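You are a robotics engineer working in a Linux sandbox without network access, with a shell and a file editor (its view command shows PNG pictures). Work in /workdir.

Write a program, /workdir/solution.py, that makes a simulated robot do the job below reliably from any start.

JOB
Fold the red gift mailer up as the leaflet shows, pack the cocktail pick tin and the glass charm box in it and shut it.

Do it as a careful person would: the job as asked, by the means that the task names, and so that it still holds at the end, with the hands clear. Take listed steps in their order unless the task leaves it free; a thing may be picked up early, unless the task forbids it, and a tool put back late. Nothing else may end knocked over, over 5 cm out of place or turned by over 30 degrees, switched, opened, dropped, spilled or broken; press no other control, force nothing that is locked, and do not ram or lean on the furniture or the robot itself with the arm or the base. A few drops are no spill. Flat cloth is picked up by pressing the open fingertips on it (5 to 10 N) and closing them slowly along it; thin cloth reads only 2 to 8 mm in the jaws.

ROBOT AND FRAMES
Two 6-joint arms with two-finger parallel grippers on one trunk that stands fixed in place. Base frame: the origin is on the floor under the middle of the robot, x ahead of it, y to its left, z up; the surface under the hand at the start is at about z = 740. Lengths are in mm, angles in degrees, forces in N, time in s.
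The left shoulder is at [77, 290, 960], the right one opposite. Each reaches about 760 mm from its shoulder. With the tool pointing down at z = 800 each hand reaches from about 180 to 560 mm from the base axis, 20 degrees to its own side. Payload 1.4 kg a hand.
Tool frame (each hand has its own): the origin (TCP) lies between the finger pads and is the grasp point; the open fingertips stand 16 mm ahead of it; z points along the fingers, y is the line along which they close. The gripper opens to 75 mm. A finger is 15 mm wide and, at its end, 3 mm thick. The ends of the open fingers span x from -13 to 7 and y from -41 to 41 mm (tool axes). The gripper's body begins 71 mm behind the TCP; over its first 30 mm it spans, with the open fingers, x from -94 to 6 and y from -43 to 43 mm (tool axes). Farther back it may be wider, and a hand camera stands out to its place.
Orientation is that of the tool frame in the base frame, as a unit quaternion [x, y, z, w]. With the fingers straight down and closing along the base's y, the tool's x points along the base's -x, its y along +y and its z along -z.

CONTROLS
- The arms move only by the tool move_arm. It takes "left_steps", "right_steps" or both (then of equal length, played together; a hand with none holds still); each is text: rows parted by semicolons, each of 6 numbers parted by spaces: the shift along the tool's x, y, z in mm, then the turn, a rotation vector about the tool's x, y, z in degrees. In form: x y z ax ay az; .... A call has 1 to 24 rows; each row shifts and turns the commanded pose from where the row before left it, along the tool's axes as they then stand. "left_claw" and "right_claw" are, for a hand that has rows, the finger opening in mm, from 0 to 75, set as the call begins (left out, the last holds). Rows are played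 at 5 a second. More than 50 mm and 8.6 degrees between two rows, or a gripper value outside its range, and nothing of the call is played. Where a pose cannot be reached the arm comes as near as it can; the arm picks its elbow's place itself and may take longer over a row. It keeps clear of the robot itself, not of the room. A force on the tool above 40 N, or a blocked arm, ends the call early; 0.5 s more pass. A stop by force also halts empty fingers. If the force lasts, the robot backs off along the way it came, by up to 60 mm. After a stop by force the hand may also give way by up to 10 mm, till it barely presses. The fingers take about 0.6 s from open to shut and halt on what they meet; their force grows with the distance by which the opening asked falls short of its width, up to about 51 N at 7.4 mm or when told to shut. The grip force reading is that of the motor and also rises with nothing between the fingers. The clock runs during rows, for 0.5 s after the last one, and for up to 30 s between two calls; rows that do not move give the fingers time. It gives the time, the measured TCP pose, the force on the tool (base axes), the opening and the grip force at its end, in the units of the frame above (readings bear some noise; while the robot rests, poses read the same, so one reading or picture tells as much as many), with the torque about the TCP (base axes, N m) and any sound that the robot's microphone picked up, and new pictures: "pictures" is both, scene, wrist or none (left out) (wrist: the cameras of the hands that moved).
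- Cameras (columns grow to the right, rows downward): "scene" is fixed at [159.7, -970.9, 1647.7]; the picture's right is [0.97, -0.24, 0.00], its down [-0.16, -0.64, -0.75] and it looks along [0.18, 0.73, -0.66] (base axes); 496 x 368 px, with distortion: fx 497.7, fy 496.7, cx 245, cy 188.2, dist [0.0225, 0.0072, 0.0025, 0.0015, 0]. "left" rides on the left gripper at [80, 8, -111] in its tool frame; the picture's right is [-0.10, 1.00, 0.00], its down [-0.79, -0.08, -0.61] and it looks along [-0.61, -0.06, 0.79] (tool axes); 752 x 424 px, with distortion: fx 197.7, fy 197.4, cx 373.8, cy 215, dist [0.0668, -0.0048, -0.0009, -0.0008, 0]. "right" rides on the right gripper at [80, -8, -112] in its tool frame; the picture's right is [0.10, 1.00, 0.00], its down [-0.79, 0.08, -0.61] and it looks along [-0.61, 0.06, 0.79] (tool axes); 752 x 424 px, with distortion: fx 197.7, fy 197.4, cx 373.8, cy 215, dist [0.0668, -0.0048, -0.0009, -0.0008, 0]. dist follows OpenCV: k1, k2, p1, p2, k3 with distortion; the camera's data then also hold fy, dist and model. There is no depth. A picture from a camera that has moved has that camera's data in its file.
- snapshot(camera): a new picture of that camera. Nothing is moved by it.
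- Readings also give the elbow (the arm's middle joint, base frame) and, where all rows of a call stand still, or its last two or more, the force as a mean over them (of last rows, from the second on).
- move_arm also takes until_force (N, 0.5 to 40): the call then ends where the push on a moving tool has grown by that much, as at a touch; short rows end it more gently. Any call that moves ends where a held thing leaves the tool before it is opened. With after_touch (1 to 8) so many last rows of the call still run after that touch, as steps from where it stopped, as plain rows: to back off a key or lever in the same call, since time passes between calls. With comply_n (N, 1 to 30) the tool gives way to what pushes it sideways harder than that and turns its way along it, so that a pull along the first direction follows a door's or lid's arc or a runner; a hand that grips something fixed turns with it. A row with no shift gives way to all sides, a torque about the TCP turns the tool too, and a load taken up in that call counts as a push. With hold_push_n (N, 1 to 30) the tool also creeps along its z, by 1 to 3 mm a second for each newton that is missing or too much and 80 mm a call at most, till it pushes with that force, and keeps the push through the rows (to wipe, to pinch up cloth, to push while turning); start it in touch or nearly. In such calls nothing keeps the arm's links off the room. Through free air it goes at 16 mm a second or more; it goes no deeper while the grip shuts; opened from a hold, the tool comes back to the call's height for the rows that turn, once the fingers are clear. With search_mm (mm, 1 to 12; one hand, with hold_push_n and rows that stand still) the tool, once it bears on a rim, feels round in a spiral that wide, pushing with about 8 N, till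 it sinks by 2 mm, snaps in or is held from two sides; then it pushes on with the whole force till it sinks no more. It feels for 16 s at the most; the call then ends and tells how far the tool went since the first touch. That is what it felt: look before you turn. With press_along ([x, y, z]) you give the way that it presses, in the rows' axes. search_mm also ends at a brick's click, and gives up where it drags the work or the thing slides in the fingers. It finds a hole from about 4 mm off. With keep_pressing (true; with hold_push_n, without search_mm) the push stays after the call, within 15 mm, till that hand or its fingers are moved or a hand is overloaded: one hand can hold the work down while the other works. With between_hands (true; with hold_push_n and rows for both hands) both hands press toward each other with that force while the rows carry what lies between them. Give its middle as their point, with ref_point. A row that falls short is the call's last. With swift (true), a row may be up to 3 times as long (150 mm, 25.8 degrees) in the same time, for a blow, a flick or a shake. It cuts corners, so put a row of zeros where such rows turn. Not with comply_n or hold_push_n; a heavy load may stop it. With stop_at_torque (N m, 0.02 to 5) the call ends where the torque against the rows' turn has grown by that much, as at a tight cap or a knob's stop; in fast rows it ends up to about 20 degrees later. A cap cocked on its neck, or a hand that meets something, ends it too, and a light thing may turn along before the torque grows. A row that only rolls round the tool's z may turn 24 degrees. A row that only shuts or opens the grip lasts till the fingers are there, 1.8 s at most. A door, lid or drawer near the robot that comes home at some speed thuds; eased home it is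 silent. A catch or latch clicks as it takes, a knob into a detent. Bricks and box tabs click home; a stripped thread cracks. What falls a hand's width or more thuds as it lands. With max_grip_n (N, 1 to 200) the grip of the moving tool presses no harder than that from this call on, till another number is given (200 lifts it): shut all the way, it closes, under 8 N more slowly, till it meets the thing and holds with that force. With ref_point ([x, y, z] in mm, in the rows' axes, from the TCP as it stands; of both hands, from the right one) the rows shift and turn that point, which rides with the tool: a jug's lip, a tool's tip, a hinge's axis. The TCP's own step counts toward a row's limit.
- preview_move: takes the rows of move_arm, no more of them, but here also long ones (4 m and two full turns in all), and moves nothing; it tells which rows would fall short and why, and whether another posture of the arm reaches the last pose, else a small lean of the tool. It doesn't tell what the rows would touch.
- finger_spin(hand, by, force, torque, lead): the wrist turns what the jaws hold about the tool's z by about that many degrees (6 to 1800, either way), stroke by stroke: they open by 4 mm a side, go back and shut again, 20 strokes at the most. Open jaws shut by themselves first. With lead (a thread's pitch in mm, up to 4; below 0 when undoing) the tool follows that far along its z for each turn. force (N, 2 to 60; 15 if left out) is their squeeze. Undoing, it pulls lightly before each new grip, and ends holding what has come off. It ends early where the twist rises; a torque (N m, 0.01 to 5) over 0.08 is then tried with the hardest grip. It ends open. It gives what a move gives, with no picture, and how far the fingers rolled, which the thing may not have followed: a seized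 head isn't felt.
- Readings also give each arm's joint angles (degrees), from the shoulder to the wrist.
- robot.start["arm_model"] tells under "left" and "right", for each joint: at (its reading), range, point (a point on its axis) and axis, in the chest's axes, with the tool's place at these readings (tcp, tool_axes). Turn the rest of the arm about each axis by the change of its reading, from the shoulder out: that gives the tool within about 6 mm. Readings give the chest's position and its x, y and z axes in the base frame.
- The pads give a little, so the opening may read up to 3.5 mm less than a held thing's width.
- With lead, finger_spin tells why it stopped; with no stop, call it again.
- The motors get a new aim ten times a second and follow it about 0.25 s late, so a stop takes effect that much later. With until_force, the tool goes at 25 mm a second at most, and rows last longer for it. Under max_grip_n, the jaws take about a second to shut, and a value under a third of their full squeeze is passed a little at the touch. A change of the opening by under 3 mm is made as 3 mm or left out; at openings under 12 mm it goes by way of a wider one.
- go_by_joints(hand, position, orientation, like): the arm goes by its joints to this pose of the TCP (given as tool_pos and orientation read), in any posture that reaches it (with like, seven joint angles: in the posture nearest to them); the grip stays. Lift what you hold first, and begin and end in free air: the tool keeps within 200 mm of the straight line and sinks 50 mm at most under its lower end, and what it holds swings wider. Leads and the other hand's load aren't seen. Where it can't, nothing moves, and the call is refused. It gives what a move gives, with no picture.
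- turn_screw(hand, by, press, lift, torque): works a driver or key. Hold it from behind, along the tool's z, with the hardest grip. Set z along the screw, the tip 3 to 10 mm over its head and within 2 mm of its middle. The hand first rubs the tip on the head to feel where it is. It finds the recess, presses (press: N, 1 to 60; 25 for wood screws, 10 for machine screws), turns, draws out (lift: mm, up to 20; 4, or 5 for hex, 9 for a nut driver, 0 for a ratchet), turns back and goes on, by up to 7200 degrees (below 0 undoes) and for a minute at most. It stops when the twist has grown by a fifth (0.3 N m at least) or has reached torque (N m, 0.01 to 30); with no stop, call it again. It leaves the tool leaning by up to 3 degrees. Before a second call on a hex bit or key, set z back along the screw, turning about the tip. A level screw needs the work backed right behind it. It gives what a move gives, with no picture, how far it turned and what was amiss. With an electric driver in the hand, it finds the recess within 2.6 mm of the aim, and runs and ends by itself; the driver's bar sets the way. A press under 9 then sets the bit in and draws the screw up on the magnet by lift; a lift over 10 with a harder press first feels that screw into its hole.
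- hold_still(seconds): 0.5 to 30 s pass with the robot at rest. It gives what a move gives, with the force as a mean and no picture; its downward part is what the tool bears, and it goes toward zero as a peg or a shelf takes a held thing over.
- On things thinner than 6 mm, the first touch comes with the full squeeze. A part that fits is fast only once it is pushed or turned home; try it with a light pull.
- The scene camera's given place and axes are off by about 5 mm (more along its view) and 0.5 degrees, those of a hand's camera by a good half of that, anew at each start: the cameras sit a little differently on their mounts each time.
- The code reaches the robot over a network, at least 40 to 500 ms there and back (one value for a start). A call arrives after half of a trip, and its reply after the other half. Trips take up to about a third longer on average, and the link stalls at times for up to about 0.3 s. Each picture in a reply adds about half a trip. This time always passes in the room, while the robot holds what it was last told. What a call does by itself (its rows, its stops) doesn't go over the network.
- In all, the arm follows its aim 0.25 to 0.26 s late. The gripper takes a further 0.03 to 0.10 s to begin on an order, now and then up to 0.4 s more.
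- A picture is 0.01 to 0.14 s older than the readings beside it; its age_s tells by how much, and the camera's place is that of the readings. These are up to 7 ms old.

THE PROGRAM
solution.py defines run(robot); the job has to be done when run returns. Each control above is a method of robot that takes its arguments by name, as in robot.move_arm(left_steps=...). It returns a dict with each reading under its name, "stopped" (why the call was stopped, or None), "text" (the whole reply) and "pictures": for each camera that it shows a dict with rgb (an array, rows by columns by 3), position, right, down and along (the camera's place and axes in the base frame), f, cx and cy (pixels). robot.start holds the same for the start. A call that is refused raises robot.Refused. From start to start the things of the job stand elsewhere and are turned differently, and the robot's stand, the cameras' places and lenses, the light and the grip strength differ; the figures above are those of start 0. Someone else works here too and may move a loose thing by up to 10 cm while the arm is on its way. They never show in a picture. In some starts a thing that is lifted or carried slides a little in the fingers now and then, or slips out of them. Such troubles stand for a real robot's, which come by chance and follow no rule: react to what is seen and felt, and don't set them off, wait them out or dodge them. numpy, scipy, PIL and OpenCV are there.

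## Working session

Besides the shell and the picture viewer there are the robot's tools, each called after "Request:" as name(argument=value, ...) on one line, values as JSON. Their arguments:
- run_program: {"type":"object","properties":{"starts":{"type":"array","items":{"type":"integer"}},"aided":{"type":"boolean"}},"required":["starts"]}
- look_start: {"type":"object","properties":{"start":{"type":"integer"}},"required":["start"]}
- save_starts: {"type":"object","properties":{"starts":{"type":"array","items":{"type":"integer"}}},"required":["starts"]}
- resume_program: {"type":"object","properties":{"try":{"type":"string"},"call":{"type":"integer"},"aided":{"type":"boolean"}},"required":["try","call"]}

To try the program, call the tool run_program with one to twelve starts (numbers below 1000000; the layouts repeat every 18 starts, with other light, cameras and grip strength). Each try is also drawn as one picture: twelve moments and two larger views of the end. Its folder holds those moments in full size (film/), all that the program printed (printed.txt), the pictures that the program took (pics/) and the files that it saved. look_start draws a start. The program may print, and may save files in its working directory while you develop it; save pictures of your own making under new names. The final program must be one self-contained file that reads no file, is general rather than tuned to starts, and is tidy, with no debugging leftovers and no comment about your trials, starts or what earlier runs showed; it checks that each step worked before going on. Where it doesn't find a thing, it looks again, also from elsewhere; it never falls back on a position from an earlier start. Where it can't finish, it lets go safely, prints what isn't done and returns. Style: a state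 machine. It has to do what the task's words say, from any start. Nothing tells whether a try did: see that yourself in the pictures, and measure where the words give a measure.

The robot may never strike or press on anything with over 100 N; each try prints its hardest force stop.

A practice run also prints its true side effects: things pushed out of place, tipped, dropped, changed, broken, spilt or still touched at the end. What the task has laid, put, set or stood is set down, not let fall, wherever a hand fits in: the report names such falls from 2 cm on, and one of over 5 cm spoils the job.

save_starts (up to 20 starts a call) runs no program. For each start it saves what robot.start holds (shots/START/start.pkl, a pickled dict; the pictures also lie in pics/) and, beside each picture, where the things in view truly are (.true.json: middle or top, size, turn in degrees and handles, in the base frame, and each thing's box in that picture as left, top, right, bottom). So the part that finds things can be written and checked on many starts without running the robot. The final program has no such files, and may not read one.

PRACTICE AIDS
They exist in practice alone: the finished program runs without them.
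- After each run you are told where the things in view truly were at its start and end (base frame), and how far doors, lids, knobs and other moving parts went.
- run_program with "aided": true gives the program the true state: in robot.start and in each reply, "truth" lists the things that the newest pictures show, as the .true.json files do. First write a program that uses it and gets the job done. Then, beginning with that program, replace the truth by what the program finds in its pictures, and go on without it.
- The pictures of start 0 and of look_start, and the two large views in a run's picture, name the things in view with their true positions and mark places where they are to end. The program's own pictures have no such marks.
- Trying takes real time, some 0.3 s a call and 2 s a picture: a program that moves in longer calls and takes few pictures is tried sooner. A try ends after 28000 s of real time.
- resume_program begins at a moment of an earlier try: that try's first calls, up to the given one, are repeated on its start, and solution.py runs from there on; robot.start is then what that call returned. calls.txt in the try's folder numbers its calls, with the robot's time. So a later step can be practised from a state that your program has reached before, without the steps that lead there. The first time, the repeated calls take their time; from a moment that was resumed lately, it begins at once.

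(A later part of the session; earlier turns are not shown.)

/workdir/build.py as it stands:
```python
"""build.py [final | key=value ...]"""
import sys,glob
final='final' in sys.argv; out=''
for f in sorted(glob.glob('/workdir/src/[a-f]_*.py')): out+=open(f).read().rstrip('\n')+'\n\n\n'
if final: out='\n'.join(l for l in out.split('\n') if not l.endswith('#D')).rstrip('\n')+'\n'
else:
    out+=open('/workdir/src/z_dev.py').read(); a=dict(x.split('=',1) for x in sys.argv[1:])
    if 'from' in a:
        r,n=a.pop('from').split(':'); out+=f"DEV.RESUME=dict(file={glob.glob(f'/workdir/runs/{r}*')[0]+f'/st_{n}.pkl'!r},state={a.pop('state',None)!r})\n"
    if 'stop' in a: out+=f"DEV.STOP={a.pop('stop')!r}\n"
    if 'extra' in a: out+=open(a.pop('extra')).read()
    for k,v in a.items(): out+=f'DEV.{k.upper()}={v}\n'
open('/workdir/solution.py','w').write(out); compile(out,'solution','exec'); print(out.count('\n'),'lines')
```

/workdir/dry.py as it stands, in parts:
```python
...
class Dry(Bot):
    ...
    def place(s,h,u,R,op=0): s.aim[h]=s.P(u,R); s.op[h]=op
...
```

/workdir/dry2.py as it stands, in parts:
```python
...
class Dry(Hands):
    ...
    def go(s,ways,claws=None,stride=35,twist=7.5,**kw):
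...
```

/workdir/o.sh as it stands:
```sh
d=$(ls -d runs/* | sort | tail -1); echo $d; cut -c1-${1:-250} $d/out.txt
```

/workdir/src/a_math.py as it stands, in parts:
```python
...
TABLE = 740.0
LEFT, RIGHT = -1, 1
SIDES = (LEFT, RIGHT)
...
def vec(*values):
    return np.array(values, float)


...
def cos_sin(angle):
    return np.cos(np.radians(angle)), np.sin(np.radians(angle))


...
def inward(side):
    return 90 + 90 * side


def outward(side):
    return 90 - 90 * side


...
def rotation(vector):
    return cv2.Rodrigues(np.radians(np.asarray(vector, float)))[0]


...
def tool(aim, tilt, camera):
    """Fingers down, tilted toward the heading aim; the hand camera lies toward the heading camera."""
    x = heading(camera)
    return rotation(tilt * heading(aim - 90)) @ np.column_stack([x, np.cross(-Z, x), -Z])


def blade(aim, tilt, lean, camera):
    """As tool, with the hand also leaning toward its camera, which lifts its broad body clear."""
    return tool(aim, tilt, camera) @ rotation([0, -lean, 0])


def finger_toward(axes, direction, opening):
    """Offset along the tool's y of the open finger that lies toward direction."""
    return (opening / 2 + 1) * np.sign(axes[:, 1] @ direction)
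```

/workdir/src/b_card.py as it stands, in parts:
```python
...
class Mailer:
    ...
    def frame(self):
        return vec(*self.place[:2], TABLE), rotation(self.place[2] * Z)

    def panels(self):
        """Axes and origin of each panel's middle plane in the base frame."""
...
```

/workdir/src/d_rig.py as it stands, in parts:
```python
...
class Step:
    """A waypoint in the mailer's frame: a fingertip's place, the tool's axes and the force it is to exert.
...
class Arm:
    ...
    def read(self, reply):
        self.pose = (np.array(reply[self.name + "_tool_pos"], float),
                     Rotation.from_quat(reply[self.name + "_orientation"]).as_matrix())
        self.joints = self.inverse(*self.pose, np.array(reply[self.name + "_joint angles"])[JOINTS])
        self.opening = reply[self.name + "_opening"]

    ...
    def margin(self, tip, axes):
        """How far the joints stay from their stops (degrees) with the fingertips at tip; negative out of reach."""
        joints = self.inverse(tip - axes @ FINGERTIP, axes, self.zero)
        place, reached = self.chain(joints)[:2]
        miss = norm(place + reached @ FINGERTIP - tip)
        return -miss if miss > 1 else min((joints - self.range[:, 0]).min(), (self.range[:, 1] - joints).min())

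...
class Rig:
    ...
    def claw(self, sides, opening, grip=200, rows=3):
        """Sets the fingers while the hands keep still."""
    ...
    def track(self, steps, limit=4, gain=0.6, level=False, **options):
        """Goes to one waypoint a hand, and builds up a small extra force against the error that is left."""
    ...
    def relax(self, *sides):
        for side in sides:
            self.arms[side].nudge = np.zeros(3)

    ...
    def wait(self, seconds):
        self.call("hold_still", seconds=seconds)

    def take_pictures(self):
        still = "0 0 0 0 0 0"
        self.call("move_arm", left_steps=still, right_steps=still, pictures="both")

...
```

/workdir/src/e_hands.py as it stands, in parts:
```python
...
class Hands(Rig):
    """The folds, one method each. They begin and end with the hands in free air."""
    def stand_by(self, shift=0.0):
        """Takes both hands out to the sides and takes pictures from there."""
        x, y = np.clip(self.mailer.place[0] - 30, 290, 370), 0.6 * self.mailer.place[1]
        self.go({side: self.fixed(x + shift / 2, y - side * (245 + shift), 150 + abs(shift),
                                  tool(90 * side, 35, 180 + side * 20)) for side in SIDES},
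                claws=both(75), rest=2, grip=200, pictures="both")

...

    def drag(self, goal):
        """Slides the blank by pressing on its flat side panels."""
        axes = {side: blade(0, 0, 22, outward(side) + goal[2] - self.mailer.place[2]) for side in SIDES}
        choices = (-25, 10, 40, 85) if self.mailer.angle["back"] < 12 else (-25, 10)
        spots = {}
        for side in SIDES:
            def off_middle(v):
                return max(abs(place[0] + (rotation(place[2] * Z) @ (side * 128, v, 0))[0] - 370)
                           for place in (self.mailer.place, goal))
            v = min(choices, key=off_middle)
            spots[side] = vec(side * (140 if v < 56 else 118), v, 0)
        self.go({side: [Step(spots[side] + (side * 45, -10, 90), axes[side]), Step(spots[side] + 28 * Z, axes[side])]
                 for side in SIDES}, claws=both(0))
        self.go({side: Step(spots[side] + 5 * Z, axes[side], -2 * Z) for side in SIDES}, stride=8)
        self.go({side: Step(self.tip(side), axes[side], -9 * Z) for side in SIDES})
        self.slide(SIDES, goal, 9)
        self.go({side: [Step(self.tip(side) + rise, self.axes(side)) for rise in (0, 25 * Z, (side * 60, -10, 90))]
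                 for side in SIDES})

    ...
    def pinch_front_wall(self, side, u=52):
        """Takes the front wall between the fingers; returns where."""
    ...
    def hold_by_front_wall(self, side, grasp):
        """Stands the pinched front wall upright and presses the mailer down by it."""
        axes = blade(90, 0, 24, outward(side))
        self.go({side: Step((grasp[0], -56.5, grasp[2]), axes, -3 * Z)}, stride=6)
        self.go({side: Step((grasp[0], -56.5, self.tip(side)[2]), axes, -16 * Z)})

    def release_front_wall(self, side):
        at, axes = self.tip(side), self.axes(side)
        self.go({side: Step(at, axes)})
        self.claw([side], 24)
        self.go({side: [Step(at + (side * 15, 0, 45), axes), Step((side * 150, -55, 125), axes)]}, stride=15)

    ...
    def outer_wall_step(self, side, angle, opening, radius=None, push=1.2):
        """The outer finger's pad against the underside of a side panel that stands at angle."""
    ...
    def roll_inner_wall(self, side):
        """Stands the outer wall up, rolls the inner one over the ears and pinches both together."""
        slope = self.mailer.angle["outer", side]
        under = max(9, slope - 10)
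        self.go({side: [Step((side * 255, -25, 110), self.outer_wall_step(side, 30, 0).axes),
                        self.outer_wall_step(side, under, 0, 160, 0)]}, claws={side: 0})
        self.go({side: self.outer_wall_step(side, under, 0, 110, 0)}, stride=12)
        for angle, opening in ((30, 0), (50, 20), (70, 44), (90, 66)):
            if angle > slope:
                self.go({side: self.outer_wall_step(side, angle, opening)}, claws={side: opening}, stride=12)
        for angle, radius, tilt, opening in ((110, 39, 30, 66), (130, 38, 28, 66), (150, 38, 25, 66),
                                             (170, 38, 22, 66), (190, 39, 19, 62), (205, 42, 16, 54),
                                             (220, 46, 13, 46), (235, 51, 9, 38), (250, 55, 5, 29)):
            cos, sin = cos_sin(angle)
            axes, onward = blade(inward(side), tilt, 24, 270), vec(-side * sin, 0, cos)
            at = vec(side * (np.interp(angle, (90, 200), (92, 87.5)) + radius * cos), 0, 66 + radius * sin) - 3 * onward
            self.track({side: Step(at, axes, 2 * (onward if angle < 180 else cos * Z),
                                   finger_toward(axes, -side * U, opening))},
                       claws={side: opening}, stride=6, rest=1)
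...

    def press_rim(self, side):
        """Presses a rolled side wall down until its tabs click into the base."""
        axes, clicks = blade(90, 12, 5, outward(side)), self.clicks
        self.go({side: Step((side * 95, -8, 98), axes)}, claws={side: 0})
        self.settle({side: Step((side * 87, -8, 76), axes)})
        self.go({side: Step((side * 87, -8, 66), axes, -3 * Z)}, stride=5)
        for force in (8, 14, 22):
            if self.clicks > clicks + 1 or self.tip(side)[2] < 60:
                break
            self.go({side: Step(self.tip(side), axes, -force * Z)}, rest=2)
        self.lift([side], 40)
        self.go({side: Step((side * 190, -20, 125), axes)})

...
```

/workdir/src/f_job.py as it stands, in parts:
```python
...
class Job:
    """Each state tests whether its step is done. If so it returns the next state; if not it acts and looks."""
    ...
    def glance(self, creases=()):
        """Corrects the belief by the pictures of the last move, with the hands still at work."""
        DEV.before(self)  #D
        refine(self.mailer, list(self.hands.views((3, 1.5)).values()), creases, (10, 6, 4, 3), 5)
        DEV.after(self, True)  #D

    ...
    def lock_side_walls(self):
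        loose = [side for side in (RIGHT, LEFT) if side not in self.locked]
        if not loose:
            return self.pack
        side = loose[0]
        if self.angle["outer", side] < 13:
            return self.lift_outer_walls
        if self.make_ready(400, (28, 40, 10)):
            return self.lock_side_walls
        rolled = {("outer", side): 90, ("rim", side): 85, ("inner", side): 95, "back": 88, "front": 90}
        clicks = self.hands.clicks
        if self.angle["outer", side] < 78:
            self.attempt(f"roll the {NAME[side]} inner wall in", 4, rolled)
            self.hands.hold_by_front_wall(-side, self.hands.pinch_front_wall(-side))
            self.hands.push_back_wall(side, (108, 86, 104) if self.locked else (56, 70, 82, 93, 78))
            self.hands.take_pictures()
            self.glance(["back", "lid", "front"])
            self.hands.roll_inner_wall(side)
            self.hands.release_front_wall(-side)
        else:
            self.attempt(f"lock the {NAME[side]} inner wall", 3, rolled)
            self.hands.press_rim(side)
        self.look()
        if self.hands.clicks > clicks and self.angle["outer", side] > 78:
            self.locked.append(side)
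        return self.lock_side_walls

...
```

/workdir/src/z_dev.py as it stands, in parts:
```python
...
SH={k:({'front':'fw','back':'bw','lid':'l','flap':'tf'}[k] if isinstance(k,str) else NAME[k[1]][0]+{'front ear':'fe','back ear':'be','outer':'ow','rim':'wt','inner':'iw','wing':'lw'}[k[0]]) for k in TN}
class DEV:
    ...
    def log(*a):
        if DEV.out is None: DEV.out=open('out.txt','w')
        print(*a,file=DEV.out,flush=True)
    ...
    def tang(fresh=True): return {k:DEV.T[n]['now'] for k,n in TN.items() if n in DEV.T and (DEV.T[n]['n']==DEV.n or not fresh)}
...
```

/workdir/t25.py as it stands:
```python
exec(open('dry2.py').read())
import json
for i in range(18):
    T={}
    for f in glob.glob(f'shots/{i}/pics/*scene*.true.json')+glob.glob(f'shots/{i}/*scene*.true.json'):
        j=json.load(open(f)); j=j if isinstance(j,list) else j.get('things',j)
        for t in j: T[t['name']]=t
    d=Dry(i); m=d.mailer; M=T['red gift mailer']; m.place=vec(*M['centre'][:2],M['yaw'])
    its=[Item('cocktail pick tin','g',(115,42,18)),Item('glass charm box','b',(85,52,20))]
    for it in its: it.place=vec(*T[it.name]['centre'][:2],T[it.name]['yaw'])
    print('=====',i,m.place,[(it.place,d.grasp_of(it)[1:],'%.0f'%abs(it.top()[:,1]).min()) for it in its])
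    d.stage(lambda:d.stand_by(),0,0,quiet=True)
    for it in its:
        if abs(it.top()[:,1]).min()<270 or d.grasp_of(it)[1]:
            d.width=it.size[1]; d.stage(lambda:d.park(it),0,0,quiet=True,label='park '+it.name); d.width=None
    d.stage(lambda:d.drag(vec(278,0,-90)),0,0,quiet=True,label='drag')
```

```bash
cd /workdir && python3 - <<'E'
p='src/e_hands.py'; s=open(p).read()
s=s.replace("""        axes = {side: blade(0, 0, 22, outward(side) + goal[2] - self.mailer.place[2]) for side in SIDES}
""","""        square = rotation((goal - self.mailer.place)[2] * Z)
        axes = {side: square @ blade(270, 14, 14, outward(side)) for side in SIDES}
""")
open(p,'w').write(s)
E
python3 t25.py 2>&1 | grep -v '^=====' | grep -A3 '## drag' | cut -c1-220; python3 t24.py | grep -A4 '## drag'
cat > x1.py <<'E'
def _x(self):
    h=self.hands; side=RIGHT
    h.hold_by_front_wall(-side,h.pinch_front_wall(-side))
    axes = tool(inward(side), 45, 270 + 70 * side)
    def around(u, angle): return Step(vec(side * u, 60, 0) + 136 * vec(0, *cos_sin(angle)), axes)
    h.go({side: [Step((side * 215, 0, 125), axes), around(195, 56), around(102, 56)]}, claws={side: 0})
    for a in (86,93,99,104,109,114):
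        h.go({side:around(102,a)},stride=10,pictures='both'); DEV.log('peak',a,{SH[k]:v for k,v in DEV.tang().items() if k in('back','lid',('wing',1),('back ear',1))})
        h.go({side:around(102,72)},stride=10,pictures='both',rest=3); DEV.log('rest',a,{SH[k]:v for k,v in DEV.tang().items() if k in('back','lid',('wing',1),('back ear',1))})
    h.wait(10); h.take_pictures();  DEV.log('rest',a,{SH[k]:v for k,v in DEV.tang().items() if k in('back','lid',('wing',1),('back ear',1))})
    return None
Job.x=_x
E
python3 build.py from=079_start13:290 state=x extra=x1.py; sed -n '288,293p' runs/079_start13/calls.txt | cut -c1-100
```

```text
## drag
  0/10 drag:100 rJ4=9@10/13
## stand_by:35
  0/1 stand_by:35 lJ4=9@0/6
## drag
  0/10 drag:100 lJ4=7@10/13
## drag
  0/9 drag:100 lJ4=7@10/13
## stand_by:35
  0/1 stand_by:35 lJ4=3@0/6
--
## drag
  0/10 drag:100 rJ4=-50@9/13
  1/10 drag:102 rJ4=-50@0/3
  2/10 drag:103 rJ4=-50@0/3
--
## drag
  0/13 drag:100 lJ4=0@10/13
## stand_by:35
  0/1 stand_by:35 rJ4=6@0/6
## drag:100
## crease_back_wall:168
  18/19 lift:277<crease_back_wall:183 lF:liw=0@0/10
## drag:100
  0/6 drag:100 lB:llw=-9@12/13 rB:rlw=-9@12/13 lB:l=-4@13/13 rB:l=-4@13/13
  5/6 drag:105 lB:l=-4@5/8 lB:llw=-12@0/8 lW:llw=6@0/8 rB:l=-4@5/8 rB:rlw=-12@0/8 rW:rlw=6@0/8
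## rock_back:189
  0/11 rock_back:189 apart=19@15/17
1713 lines
288 580.9 s move_arm
289 583.6 s move_arm
290 586.6 s move_arm
291 590.3 s move_arm
292 591.1 s move_arm
293 592.6 s move_arm
```

```bash
cd /workdir && python3 - <<'E'
p='src/e_hands.py'; s=open(p).read()
a=s.index('    def drag(self, goal):'); b=s.index('        self.go({side: [Step(spots[side] + (side * 45, -10, 90)')
s=s[:a]+'''    def drag_spot(self, side, goal):
        """Where and how a hand presses on the blank. Tilting it toward the robot keeps the press from fading."""
        def in_base(spot, place):
            return vec(*place[:2], TABLE) + rotation(place[2] * Z) @ spot

        spots = [vec(side * 140, -35, 0), vec(side * 140, 10, 0), vec(side * 140, 40, 0), vec(side * 118, 85, 0)]
        spots = spots[:1 if self.mailer.angle["back"] > 12 else 4]
        places = self.mailer.place, goal
        spot = min(spots, key=lambda spot: max(abs(in_base(spot, place)[0] - 370) for place in places))
        for tilt in (14, 7, 0):
            axes = blade(180, tilt, 22 - tilt / 2, -side * 90)
            if min(self.arms[side].margin(in_base(spot + 28 * Z, place), axes) for place in places) > 12:
                break
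        return spot, self.mailer.frame()[1].T @ axes

    def drag(self, goal):
        """Slides the blank by pressing on its flat side panels."""
        spots, axes = {}, {}
        for side in SIDES:
            spots[side], axes[side] = self.drag_spot(side, goal)
'''+s[b:]
s=s.replace("(side * 45, -10, 90), axes[side]), Step(spots","(side * 45, -10, 70), axes[side]), Step(spots")
open(p,'w').write(s)
E
python3 t25.py 2>&1 | grep -v '^=====' | grep -A1 '## drag' | cut -c1-220; python3 t24.py | grep -A2 '## drag'; python3 build.py from=079_start13:290 state=x extra=x1.py
```

```text
## drag
  0/10 drag:108 lJ4=11@9/11
--
## drag
  0/13 drag:108 lJ4=4@9/11
## drag:108
## crease_back_wall:176
  18/19 lift:277<crease_back_wall:191 lF:liw=0@0/10
## drag:108
  0/6 drag:108 lW:l=8@11/11 lW:tf=1@11/11 rW:l=8@11/11 rW:tf=0@11/11
  5/6 drag:113 lW:l=-0@0/8 lW:tf=4@5/8 lW:llw=-8@0/8 rW:l=-0@0/8 rW:tf=4@5/8 rW:rlw=-8@0/8
1721 lines
```

Request:
resume_program(try="079_start13", call=290, aided=true)

```text
start 13: the program ran to its end; ended at 642 s after 21 calls; force stops 0; side effects: gift box front is still touched; picture: runs/080_start13/film.png
truly, at the start (base frame, mm): red gift mailer middle [347.0, -16.0, 741.0], turned -71.0 degrees; cocktail pick tin middle [508.0, 275.0, 749.0], turned 148.0 degrees; red gift mailer inside top [350.0, -15.0, 743.0], turned -71.0 degrees; glass charm box middle [484.0, -308.0, 750.0], turned 47.0 degrees; red gift mailer left outer wall middle [306.0, 102.0, 741.0], turned to -0.0 degrees (shut 90.0, open 0.0); red gift mailer left wall top middle [295.0, 135.0, 741.0], turned to 0.0 degrees (shut 90.0, open 0.0); red gift mailer right front ear middle [302.0, -153.0, 741.0], turned to -0.0 degrees (shut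 90.0, open 0.0); red gift mailer left inner wall middle [284.0, 168.0, 741.0], turned to 0.0 degrees (shut 90.0, open 0.0); red gift mailer right outer wall middle [387.0, -134.0, 741.0], turned to -0.0 degrees (shut 90.0, open 0.0); red gift mailer left back ear middle [391.0, 121.0, 741.0], turned to 0.0 degrees (shut 90.0, open 0.0); red gift mailer front wall middle [263.0, -44.0, 741.0], turned to 0.0 degrees (shut 90.0, open 0.0); red gift mailer right wall top middle [398.0, -167.0, 741.0], turned to 0.0 degrees (shut 90.0, open 0.0); red gift mailer left front ear middle [227.0, 65.0, 741.0], turned to -0.0 degrees (shut 90.0, open 0.0); red gift mailer right inner wall middle [409.0, -200.0, 741.0], turned to 0.0 degrees (shut 90.0, open 0.0); red gift mailer right back ear middle [466.0, -97.0, 741.0], turned to 0.0 degrees (shut 90.0, open 0.0); red gift mailer back wall middle [430.0, 12.0, 741.0], turned to -0.0 degrees (shut 90.0, open 0.0)
truly, at the end (base frame, mm): red gift mailer middle [403.0, -7.0, 742.0], turned -92.0 degrees; cocktail pick tin middle [410.0, 342.0, 749.0], turned 89.0 degrees; red gift mailer inside top [407.0, -7.0, 743.0], turned -92.0 degrees; red gift mailer left front ear middle [375.0, 86.0, 771.0], turned to 85.8 degrees (shut 90.0, open 0.0); red gift mailer right lid wing middle [465.0, -114.0, 859.0], turned to 9.5 degrees (shut 90.0, open 0.0); red gift mailer front wall middle [347.0, -5.0, 773.0], turned to 91.0 degrees (shut 90.0, open 0.0); red gift mailer left outer wall middle [408.0, 117.0, 750.0], turned to 15.0 degrees (shut 90.0, open 0.0); red gift mailer left back ear middle [442.0, 86.0, 775.0], turned to 79.1 degrees (shut 90.0, open 0.0); red gift mailer lid middle [473.0, -10.0, 859.0], turned to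 1.4 degrees (shut 90.0, open 0.0); red gift mailer tuck flap middle [483.0, -10.0, 941.0], turned to -1.5 degrees (shut 90.0, open 0.0); red gift mailer back wall middle [463.0, -9.0, 773.0], turned to 82.5 degrees (shut 90.0, open 0.0); red gift mailer right back ear middle [435.0, -103.0, 775.0], turned to 79.0 degrees (shut 90.0, open 0.0); red gift mailer left inner wall middle [410.0, 183.0, 769.0], turned to 1.2 degrees (shut 90.0, open 0.0); red gift mailer left lid wing middle [475.0, 96.0, 859.0], turned to 5.1 degrees (shut 90.0, open 0.0); red gift mailer right front ear middle [368.0, -97.0, 771.0], turned to 86.4 degrees (shut 90.0, open 0.0); red gift mailer right wall top middle [396.0, -164.0, 759.0], turned to 1.1 degrees (shut 90.0, open 0.0)
truly, parts that move: red gift mailer left outer wall turns from 90 (shut) to 0 (open) degrees: -0 at the start, -0.4 to 51.2 on the way, 15 at the end; red gift mailer left wall top turns from 90 (shut) to 0 (open) degrees: 0 at the start, -0.4 to 8.6 on the way, 1.2 at the end; red gift mailer right front ear turns from 90 (shut) to 0 (open) degrees: -0 at the start, -13.3 to 148.7 on the way, 86.4 at the end; red gift mailer left inner wall turns from 90 (shut) to 0 (open) degrees: 0 at the start, -0.2 to 7.6 on the way, 1.2 at the end; red gift mailer right outer wall turns from 90 (shut) to 0 (open) degrees: -0 at the start, -1.2 to 51.6 on the way, 21.1 at the end; red gift mailer left back ear turns from 90 (shut) to 0 (open) degrees: 0 at the start, -8.7 to 156.4 on the way, 79.1 at the end; red gift mailer front wall turns from 90 (shut) to 0 (open) degrees: 0 at the start, 0 to 141.3 on the way, 91 at the end; red gift mailer right wall top turns from 90 (shut) to 0 (open) degrees: 0 at the start, -0.5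 to 8.5 on the way, 1.1 at the end
The mailer is folded, packed and shut.
```

```bash
cd /workdir; sh o.sh | tail -32
```

```text
293 pinch_front_wall:1039 L(-52 -58 38)e(0 0 1)o36 M(5 6 y-2)
294 claw:631<pinch_front_wall:1040 L(-52 -58 36)e(0 -1 -1)o3 fw=89 M(5 9 y-2)
295 hold_by_front_wall:1046 L(-53 -56 36)e(-1 0 0)o3 M(5 9 y-2)
296 hold_by_front_wall:1047 L(-52 -57 36)e(1 0 0)o3 M(5 9 y-2)
297 _x:1715 R(103 133 119)e(1 -3 6)o0 rbe=79 M(5 9 y-2)
298 _x:1717 R(104 71 138)e(2 2 2)o0 bw=88 M(5 9 y-2)
peak 86 {'bw': 87.5, 'l': 0.1, 'rbe': 78.9, 'rlw': 1.3}
299 _x:1718 R(107 103 134)e(5 1 4)o0 bw=82 M(5 9 y-2)
rest 86 {'bw': 82.2, 'l': 0.1, 'rbe': 78.9, 'rlw': 1.3}
300 _x:1717 R(104 57 140)e(2 4 4)o0 fw=92 bw=89 l=3 rlw=4 M(5 8 y-2 t1)
peak 93 {'bw': 89.3, 'l': 3.2, 'rbe': 78.8, 'rlw': 3.8}
301 _x:1718 R(106 104 133)e(4 2 4)o0 bw=82 M(5 9 y-2)
rest 93 {'bw': 82.4, 'l': 1.4, 'rbe': 78.8, 'rlw': 1.5}
302 _x:1717 R(104 48 138)e(2 9 4)o0 bw=90 low=18 rlw=8 M(5 8 y-2 t1)
peak 99 {'bw': 89.6, 'l': 5.6, 'rbe': 78.7, 'rlw': 8.3}
303 _x:1718 R(106 103 134)e(4 1 5)o0 bw=82 rlw=2 M(5 8 y-2)
rest 99 {'bw': 82.4, 'l': 1.4, 'rbe': 78.7, 'rlw': 1.5}
304 _x:1717 R(105 44 136)e(3 17 4)o0 bw=90 rlw=11 M(5 8 y-2 t1)
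peak 104 {'bw': 89.7, 'l': 5.5, 'rbe': 78.8, 'rlw': 11.3}
305 _x:1718 R(105 104 134)e(3 2 4)o0 bw=82 rlw=2 M(5 8 y-2)
rest 104 {'bw': 82.4, 'l': 1.4, 'rbe': 78.8, 'rlw': 1.5}
306 _x:1717 R(105 39 136)e(3 23 7)o0 bw=90 tf=-3 rlw=15 M(5 6 y-3 t1)
peak 109 {'bw': 90.0, 'l': 5.6, 'rbe': 78.8, 'rlw': 14.6}
307 _x:1718 R(106 105 134)e(4 3 5)o0 bw=82 rlw=2 M(5 6 y-3)
rest 109 {'bw': 82.4, 'l': 1.4, 'rbe': 78.9, 'rlw': 1.5}
308 _x:1717 R(105 32 133)e(3 27 8)o0 bw=90 low=15 rlw=26 M(5 6 y-3 t1)
peak 114 {'bw': 90.1, 'l': 5.6, 'rbe': 78.9, 'rlw': 25.7}
309 _x:1718 R(105 103 133)e(3 1 4)o0 bw=82 rlw=10 M(5 6 y-3)
rest 114 {'bw': 82.5, 'l': 1.4, 'rbe': 79.0, 'rlw': 9.5}
310 wait:671<_x:1719 L(-51 -57 35)e(1 -1 -1)o3 R(106 103 133)e(4 1 4)o0 M(5 6 y-3)
311 take_pictures:675 L(-51 -57 35)e(1 -1 -1)o3 R(106 103 133)e(4 1 4)o0 M(5 6 y-3)
rest 114 {'bw': 82.5, 'l': 1.4, 'rbe': 79.0, 'rlw': 9.5}
```

```bash
cd /workdir && python3 - <<'E'
p='build.py'; s=open(p).read()
s=s.replace("""out+=f"DEV.RESUME=dict(file={glob.glob(f'/workdir/runs/{r}*')[0]+f'/st_{n}.pkl'!r},""","""out+=f"DEV.RESUME=dict(file={(glob.glob(f'/workdir/runs/{r}/st_{n}.pkl')+glob.glob(f'/workdir/runs/{r}/look_{n}.pkl'))[0]!r},""")
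open(p,'w').write(s)
p='src/e_hands.py'; s=open(p).read()
s=s.replace("""        for tilt in (14, 7, 0):
            axes = blade(180""","""        for tilt in (14, 7, 0) if self.mailer.angle["back"] < 50 else (5,):
            axes = blade(180""")
open(p,'w').write(s)
E
cat > x2.py <<'E'
def _x(self):
    h=self.hands; side=LEFT; h.take_pictures(); self.glance(["back", "lid", "front"]); h.roll2(side); h.release_front_wall(-side); h.stand_by()
def roll2(self, side):
        slope = self.mailer.angle["outer", side]
        under = max(9, slope - 10)
        self.go({side: [Step((side * 255, -25, 110), self.outer_wall_step(side, 30, 0).axes),
                        self.outer_wall_step(side, under, 0, 160, 0)]}, claws={side: 0})
        self.go({side: self.outer_wall_step(side, under, 0, 110, 0)}, stride=12)
        for angle, opening in ((30, 0), (50, 20), (70, 44), (90, 66)):
            if angle > slope:
                self.go({side: self.outer_wall_step(side, angle, opening)}, claws={side: opening}, stride=12)
        for angle, radius, tilt, opening in PATH:
            cos, sin = cos_sin(angle)
            axes, onward = blade(inward(side), tilt, 24, 270), vec(-side * sin, 0, cos)
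            at = vec(side * (np.interp(angle, (90, 200), (92, 87.5)) + radius * cos), 0, 66 + radius * sin) - 3 * onward
            self.track({side: Step(at, axes, 2 * (onward if angle < 180 else cos * Z),
                                   finger_toward(axes, -side * U, opening))},
                       claws={side: opening}, stride=6, rest=1)
        self.relax(side)
        upright = blade(inward(side), 0, 24, 270)
        for opening,u,z,tilt,f in PINCH:
            self.go({side: Step((side * u, 0, z), blade(inward(side), tilt, 24, 270),f*Z)}, claws={side: opening}, stride=3, rest=3, grip=200)
        self.claw([side], 30)
        self.go({side: [Step((side * 90, -20, 80), upright), Step((side * 170, -30, 115), upright)]}, stride=12)
Job.x=_x; Hands.roll2=roll2
PATH=((110,39,30,66),(130,38,28,66),(150,40,25,66),(170,44,22,68),(190,48,19,66),(205,51,15,58),(220,52,10,49),(235,52,5,39),(248,51,0,30))
PINCH=((20,85,21,3,0),(0,89,23,5,1),(0,89,23,0,0),(0,89,23,-6,-10))
E
python3 build.py from=079_start0:343 state=x extra=x2.py
```

```text
1736 lines
```

Request:
resume_program(try="079_start0", call=343, aided=true)

```text
start 0: the program ran to its end; ended at 902 s after 26 calls; force stops 0; side effects: none; picture: runs/081_start0/film.png
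truly, at the start (base frame, mm): red gift mailer middle [328.0, -20.0, 741.0], turned -52.0 degrees; cocktail pick tin middle [361.0, 320.0, 749.0], turned -172.0 degrees; red gift mailer inside top [331.0, -18.0, 743.0], turned -52.0 degrees; glass charm box middle [355.0, -288.0, 750.0], turned -124.0 degrees; red gift mailer left back ear middle [324.0, 124.0, 741.0], turned to 0.0 degrees (shut 90.0, open 0.0); red gift mailer right front ear middle [331.0, -164.0, 741.0], turned to -0.0 degrees (shut 90.0, open 0.0); red gift mailer right outer wall middle [405.0, -118.0, 741.0], turned to -0.0 degrees (shut 90.0, open 0.0); red gift mailer right wall top middle [427.0, -145.0, 741.0], turned to 0.0 degrees (shut 90.0, open 0.0); red gift mailer left outer wall middle [250.0, 78.0, 741.0], turned to -0.0 degrees (shut 90.0, open 0.0); red gift mailer left wall top middle [228.0, 105.0, 741.0], turned to 0.0 degrees (shut 90.0, open 0.0); red gift mailer right inner wall middle [448.0, -172.0, 741.0], turned to 0.0 degrees (shut 90.0, open 0.0); red gift mailer left lid wing middle [399.0, 171.0, 741.0], turned to 0.0 degrees (shut 90.0, open 0.0); red gift mailer left inner wall middle [207.0, 132.0, 741.0], turned to 0.0 degrees (shut 90.0, open 0.0); red gift mailer back wall middle [397.0, 35.0, 741.0], turned to -0.0 degrees (shut 90.0, open 0.0); red gift mailer front wall middle [259.0, -75.0, 741.0], turned to 0.0 degrees (shut 90.0, open 0.0); red gift mailer right back ear middle [467.0, -56.0, 741.0], turned to 0.0 degrees (shut 90.0, open 0.0)
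truly, at the end (base frame, mm): red gift mailer middle [417.0, -4.0, 741.0], turned -88.0 degrees; cocktail pick tin middle [398.0, 345.0, 749.0], turned 90.0 degrees; glass charm box middle [395.0, -351.0, 750.0], turned -89.0 degrees; red gift mailer left lid wing middle [472.0, 103.0, 860.0], turned to -1.4 degrees (shut 90.0, open 0.0); red gift mailer right lid wing middle [478.0, -107.0, 860.0], turned to 1.3 degrees (shut 90.0, open 0.0); red gift mailer right wall top middle [419.0, -94.0, 805.0], turned to 80.3 degrees (shut 90.0, open 0.0); red gift mailer left wall top middle [414.0, 86.0, 805.0], turned to 82.3 degrees (shut 90.0, open 0.0); red gift mailer right outer wall middle [420.0, -97.0, 773.0], turned to 89.6 degrees (shut 90.0, open 0.0); red gift mailer left outer wall middle [413.0, 90.0, 773.0], turned to 89.6 degrees (shut 90.0, open 0.0); red gift mailer right inner wall middle [419.0, -90.0, 775.0], turned to 99.0 degrees (shut 90.0, open 0.0); red gift mailer left inner wall middle [414.0, 82.0, 774.0], turned to 96.9 degrees (shut 90.0, open 0.0); red gift mailer tuck flap middle [478.0, -2.0, 942.0], turned to -0.2 degrees (shut 90.0, open 0.0); red gift mailer lid middle [475.0, -2.0, 859.0], turned to -0.8 degrees (shut 90.0, open 0.0); red gift mailer front wall middle [360.0, -6.0, 773.0], turned to 89.8 degrees (shut 90.0, open 0.0); red gift mailer back wall middle [473.0, -2.0, 773.0], turned to 89.3 degrees (shut 90.0, open 0.0); mailer leaflet middle [719.0, -25.0, 873.0], turned -78.0 degrees
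truly, parts that move: red gift mailer left back ear turns from 90 (shut) to 0 (open) degrees: 0 at the start, -10 to 152.4 on the way, 89.5 at the end; red gift mailer right front ear turns from 90 (shut) to 0 (open) degrees: -0 at the start, -16.8 to 148.7 on the way, 89.5 at the end; red gift mailer right outer wall turns from 90 (shut) to 0 (open) degrees: -0 at the start, -0 to 90.4 on the way, 89.6 at the end; red gift mailer right wall top turns from 90 (shut) to 0 (open) degrees: 0 at the start, -0.4 to 83.4 on the way, 80.3 at the end; red gift mailer left outer wall turns from 90 (shut) to 0 (open) degrees: -0 at the start, -0 to 90.4 on the way, 89.6 at the end; red gift mailer left wall top turns from 90 (shut) to 0 (open) degrees: 0 at the start, -0.4 to 99.4 on the way, 82.3 at the end; red gift mailer right inner wall turns from 90 (shut) to 0 (open) degrees: 0 at the start, 0 to 108.6 on the way, 99 at the end; red gift mailer left lid wing turns from 90 (shut) to 0 (open) degrees: 0 at the start, -1.5 to 14.1 on the way, -1.4 at the end
The mailer is folded, packed and shut.
```

```bash
cd /workdir; sh o.sh 150 | tail -24
```

```text
346 roll2:1717 L(-202 -20 22)e(0 -4 -2)o0 lbe=80 M(5 -4 y-1)
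347 roll2:1720 L(-190 -9 56)e(3 0 2)o0 low=31 lwt=3 liw=3 M(5 -4 y-1)
348 roll2:1720 L(-170 -3 79)e(5 -3 3)o20 lbe=84 low=48 M(5 -4 y-1)
349 roll2:1720 L(-147 -1 90)e(5 -1 2)o44 lbe=87 low=68 lwt=6 M(5 -4 y-1)
350 roll2:1720 L(-122 -1 89)e(4 -1 1)o66 lfe=89 low=87 M(5 -4 y-1)
351 roll2:1725 L(-106 -2 87)e(4 -2 0)o66 lbe=90 low=90 lwt=13 liw=11 M(5 -4 y-1)
352 roll2:1725 L(-95 -1 82)e(3 -1 1)o66 lwt=27 M(5 -4 y-1)
353 roll2:1725 L(-87 -1 75)e(0 -1 1)o66 lwt=44 M(5 -4 y-1)
354 roll2:1725 L(-81 -1 61)e(-2 -1 -2)o69 lwt=68 M(5 -4 y-1)
355 roll2:1725 L(-79 -2 48)e(-6 -2 -2)o66 lwt=91 M(5 -4 y-1)
356 roll2:1725 L(-68 1 41)e(1 1 2)o58 lwt=99 M(5 -4 y-1)
357 roll2:1725 L(-68 3 35)e(3 3 4)o49 liw=23 M(5 -4 y-1)
358 roll2:1725 L(-72 3 27)e(4 3 4)o39 liw=40 M(5 -4 y-1)
359 roll2:1725 L(-77 4 23)e(5 4 3)o29 liw=55 M(5 -4 y-1)
360 roll2:1731 L(-83 5 24)e(2 5 3)o21 lwt=91 liw=73 M(5 -4 y-1)
361 roll2:1731 L(-86 4 24)e(3 4 1)o13 lwt=72 liw=102 M(5 -4 y-1)
362 roll2:1731 L(-87 3 24)e(2 3 1)o9 lwt=78 M(5 -5 y-1)
363 roll2:1731 L(-86 4 24)e(3 4 1)o10 lwt=81 liw=99 M(5 -4 y-1) >> ['heard: click, click']
364 claw:631<roll2:1732 L(-92 -12 6)e(-3 -12 -17)o29 M(5 -4 y-1)
365 roll2:1733 L(-170 -27 116)e(0 3 1)o29 M(5 -5 y-1)
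366 release_front_wall:1051 R(55 -54 40)e(4 5 2)o3 M(9 0 y-1)
367 claw:631<release_front_wall:1052 R(55 -54 40)e(4 5 2)o24 M(9 1 y-1)
368 release_front_wall:1053 R(154 -55 125)e(4 0 0)o24 M(9 1 y-1)
369 stand_by:775 L(-246 -32 149)e(-1 1 -1)o75 R(249 -56 150)e(4 1 0)o75 M(9 1 y-1)
```

```bash
cd /workdir && python3 - <<'E'
p='src/e_hands.py'; s=open(p).read()
a=s.index('        for angle, radius, tilt, opening in ((110, 39'); b=s.index('    def press_rim')
s=s[:a]+'''        for angle, radius, tilt, opening in ((110, 39, 30, 66), (130, 38, 28, 66), (150, 40, 25, 66),
                                             (170, 44, 22, 68), (190, 48, 19, 66), (205, 51, 15, 58),
                                             (220, 52, 10, 49), (235, 52, 5, 39), (248, 51, 0, 30)):
            cos, sin = cos_sin(angle)
            axes, onward = blade(inward(side), tilt, 24, 270), vec(-side * sin, 0, cos)
            at = vec(side * (np.interp(angle, (90, 200), (92, 87.5)) + radius * cos), 0, 66 + radius * sin) - 3 * onward
            self.track({side: Step(at, axes, 2 * (onward if angle < 180 else cos * Z),
                                   finger_toward(axes, -side * U, opening))},
                       claws={side: opening}, stride=6, rest=1)
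        self.relax(side)

    def seat_inner_wall(self, side):
        """Pinches a rolled wall. Rocking the hand slides the inner wall up over the base, then down into the slots."""
        def pinch(tilt, down=0.0, u=89, height=23):
            return Step((side * u, 0, height), blade(inward(side), tilt, 24, 270), -down * Z)

        arm, clicks = self.arms[side], self.clicks
        self.go({side: pinch(3, u=85, height=21)}, claws={side: 20}, stride=3, rest=3, grip=200)
        self.go({side: pinch(5, -1)}, claws={side: 0}, stride=3, rest=3)
        for tilt in (9, 14):
            if arm.opening > 16:
                self.go({side: pinch(tilt, -3)}, twist=3, rest=2)
        for tilt, down in ((0, 0), (-6, 10), (-11, 16)):
            if self.clicks < clicks + 2 and arm.opening < 18:
                self.go({side: pinch(tilt, down)}, twist=3, rest=3)
        self.go({side: pinch(0)}, twist=4)
        self.claw([side], 30 if arm.opening < 14 else 60)
        self.go({side: [Step(at, pinch(0).axes) for at in ((side * 90, -20, 80), (side * 170, -30, 115))]}, stride=12)

'''+s[b:]
s=s.replace('"""Stands the outer wall up, rolls the inner one over the ears and pinches both together."""','"""Stands the outer wall up and rolls the inner one over the ears, down into the box."""')
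open(p,'w').write(s)
p='src/f_job.py'; s=open(p).read()
s=s.replace("""            self.hands.roll_inner_wall(side)
""","""            self.hands.roll_inner_wall(side)
            self.hands.seat_inner_wall(side)
""")
open(p,'w').write(s)
E
python3 build.py from=079_start13:290 stop=pack
```

```text
1716 lines
```

Request:
resume_program(try="079_start13", call=290, aided=true)

```text
start 13: the program ran to its end; ended at 892 s after 167 calls; force stops 0; side effects: none; picture: runs/082_start13/film.png
truly, at the start (base frame, mm): red gift mailer middle [347.0, -16.0, 741.0], turned -71.0 degrees; cocktail pick tin middle [508.0, 275.0, 749.0], turned 148.0 degrees; red gift mailer inside top [350.0, -15.0, 743.0], turned -71.0 degrees; glass charm box middle [484.0, -308.0, 750.0], turned 47.0 degrees; red gift mailer left outer wall middle [306.0, 102.0, 741.0], turned to -0.0 degrees (shut 90.0, open 0.0); red gift mailer left wall top middle [295.0, 135.0, 741.0], turned to 0.0 degrees (shut 90.0, open 0.0); red gift mailer right front ear middle [302.0, -153.0, 741.0], turned to -0.0 degrees (shut 90.0, open 0.0); red gift mailer left inner wall middle [284.0, 168.0, 741.0], turned to 0.0 degrees (shut 90.0, open 0.0); red gift mailer right outer wall middle [387.0, -134.0, 741.0], turned to -0.0 degrees (shut 90.0, open 0.0); red gift mailer left back ear middle [391.0, 121.0, 741.0], turned to 0.0 degrees (shut 90.0, open 0.0); red gift mailer front wall middle [263.0, -44.0, 741.0], turned to 0.0 degrees (shut 90.0, open 0.0); red gift mailer right wall top middle [398.0, -167.0, 741.0], turned to 0.0 degrees (shut 90.0, open 0.0); red gift mailer left front ear middle [227.0, 65.0, 741.0], turned to -0.0 degrees (shut 90.0, open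 0.0); red gift mailer right inner wall middle [409.0, -200.0, 741.0], turned to 0.0 degrees (shut 90.0, open 0.0); red gift mailer right back ear middle [466.0, -97.0, 741.0], turned to 0.0 degrees (shut 90.0, open 0.0); red gift mailer back wall middle [430.0, 12.0, 741.0], turned to -0.0 degrees (shut 90.0, open 0.0)
truly, at the end (base frame, mm): red gift mailer middle [427.0, -4.0, 741.0], turned -90.0 degrees; cocktail pick tin middle [410.0, 342.0, 749.0], turned 89.0 degrees; red gift mailer inside top [431.0, -4.0, 743.0], turned -90.0 degrees; glass charm box middle [396.0, -356.0, 750.0], turned 89.0 degrees; red gift mailer right inner wall middle [427.0, -149.0, 803.0], turned to 52.2 degrees (shut 90.0, open 0.0); red gift mailer left inner wall middle [426.0, 185.0, 774.0], turned to 0.9 degrees (shut 90.0, open 0.0); red gift mailer right wall top middle [427.0, -156.0, 771.0], turned to 29.9 degrees (shut 90.0, open 0.0); red gift mailer left lid wing middle [498.0, 102.0, 859.0], turned to 5.1 degrees (shut 90.0, open 0.0); red gift mailer left wall top middle [426.0, 153.0, 762.0], turned to 0.8 degrees (shut 90.0, open 0.0); red gift mailer right lid wing middle [501.0, -109.0, 859.0], turned to 1.5 degrees (shut 90.0, open 0.0); red gift mailer right outer wall middle [427.0, -126.0, 755.0], turned to 25.1 degrees (shut 90.0, open 0.0); red gift mailer right front ear middle [393.0, -95.0, 774.0], turned to 86.5 degrees (shut 90.0, open 0.0); red gift mailer left outer wall middle [426.0, 120.0, 751.0], turned to 18.3 degrees (shut 90.0, open 0.0); red gift mailer left front ear middle [392.0, 88.0, 774.0], turned to 85.4 degrees (shut 90.0, open 0.0); red gift mailer right back ear middle [464.0, -98.0, 775.0], turned to 79.2 degrees (shut 90.0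, open 0.0); red gift mailer left back ear middle [463.0, 91.0, 775.0], turned to 79.1 degrees (shut 90.0, open 0.0)
truly, parts that move: red gift mailer left outer wall turns from 90 (shut) to 0 (open) degrees: -0 at the start, -0 to 21.5 on the way, 18.3 at the end; red gift mailer left wall top turns from 90 (shut) to 0 (open) degrees: 0 at the start, 0 to 1.3 on the way, 0.8 at the end; red gift mailer right front ear turns from 90 (shut) to 0 (open) degrees: -0 at the start, -0 to 99.2 on the way, 86.5 at the end; red gift mailer left inner wall turns from 90 (shut) to 0 (open) degrees: 0 at the start, 0 to 1.3 on the way, 0.9 at the end; red gift mailer right outer wall turns from 90 (shut) to 0 (open) degrees: -0 at the start, -0 to 90.4 on the way, 25.1 at the end; red gift mailer left back ear turns from 90 (shut) to 0 (open) degrees: 0 at the start, 0 to 79.4 on the way, 79.1 at the end; red gift mailer front wall turns from 90 (shut) to 0 (open) degrees: 0 at the start, 0 to 91 on the way, 84.6 at the end; red gift mailer right wall top turns from 90 (shut) to 0 (open) degrees: 0 at the start, 0 to 73.2 on the way, 29.9 at the end
lock_side_walls: a pose was out of reach
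withdrawing: a pose was out of reach
Not done: could not roll the right inner wall in (state lock_side_walls; the steps after it are not done either).
```

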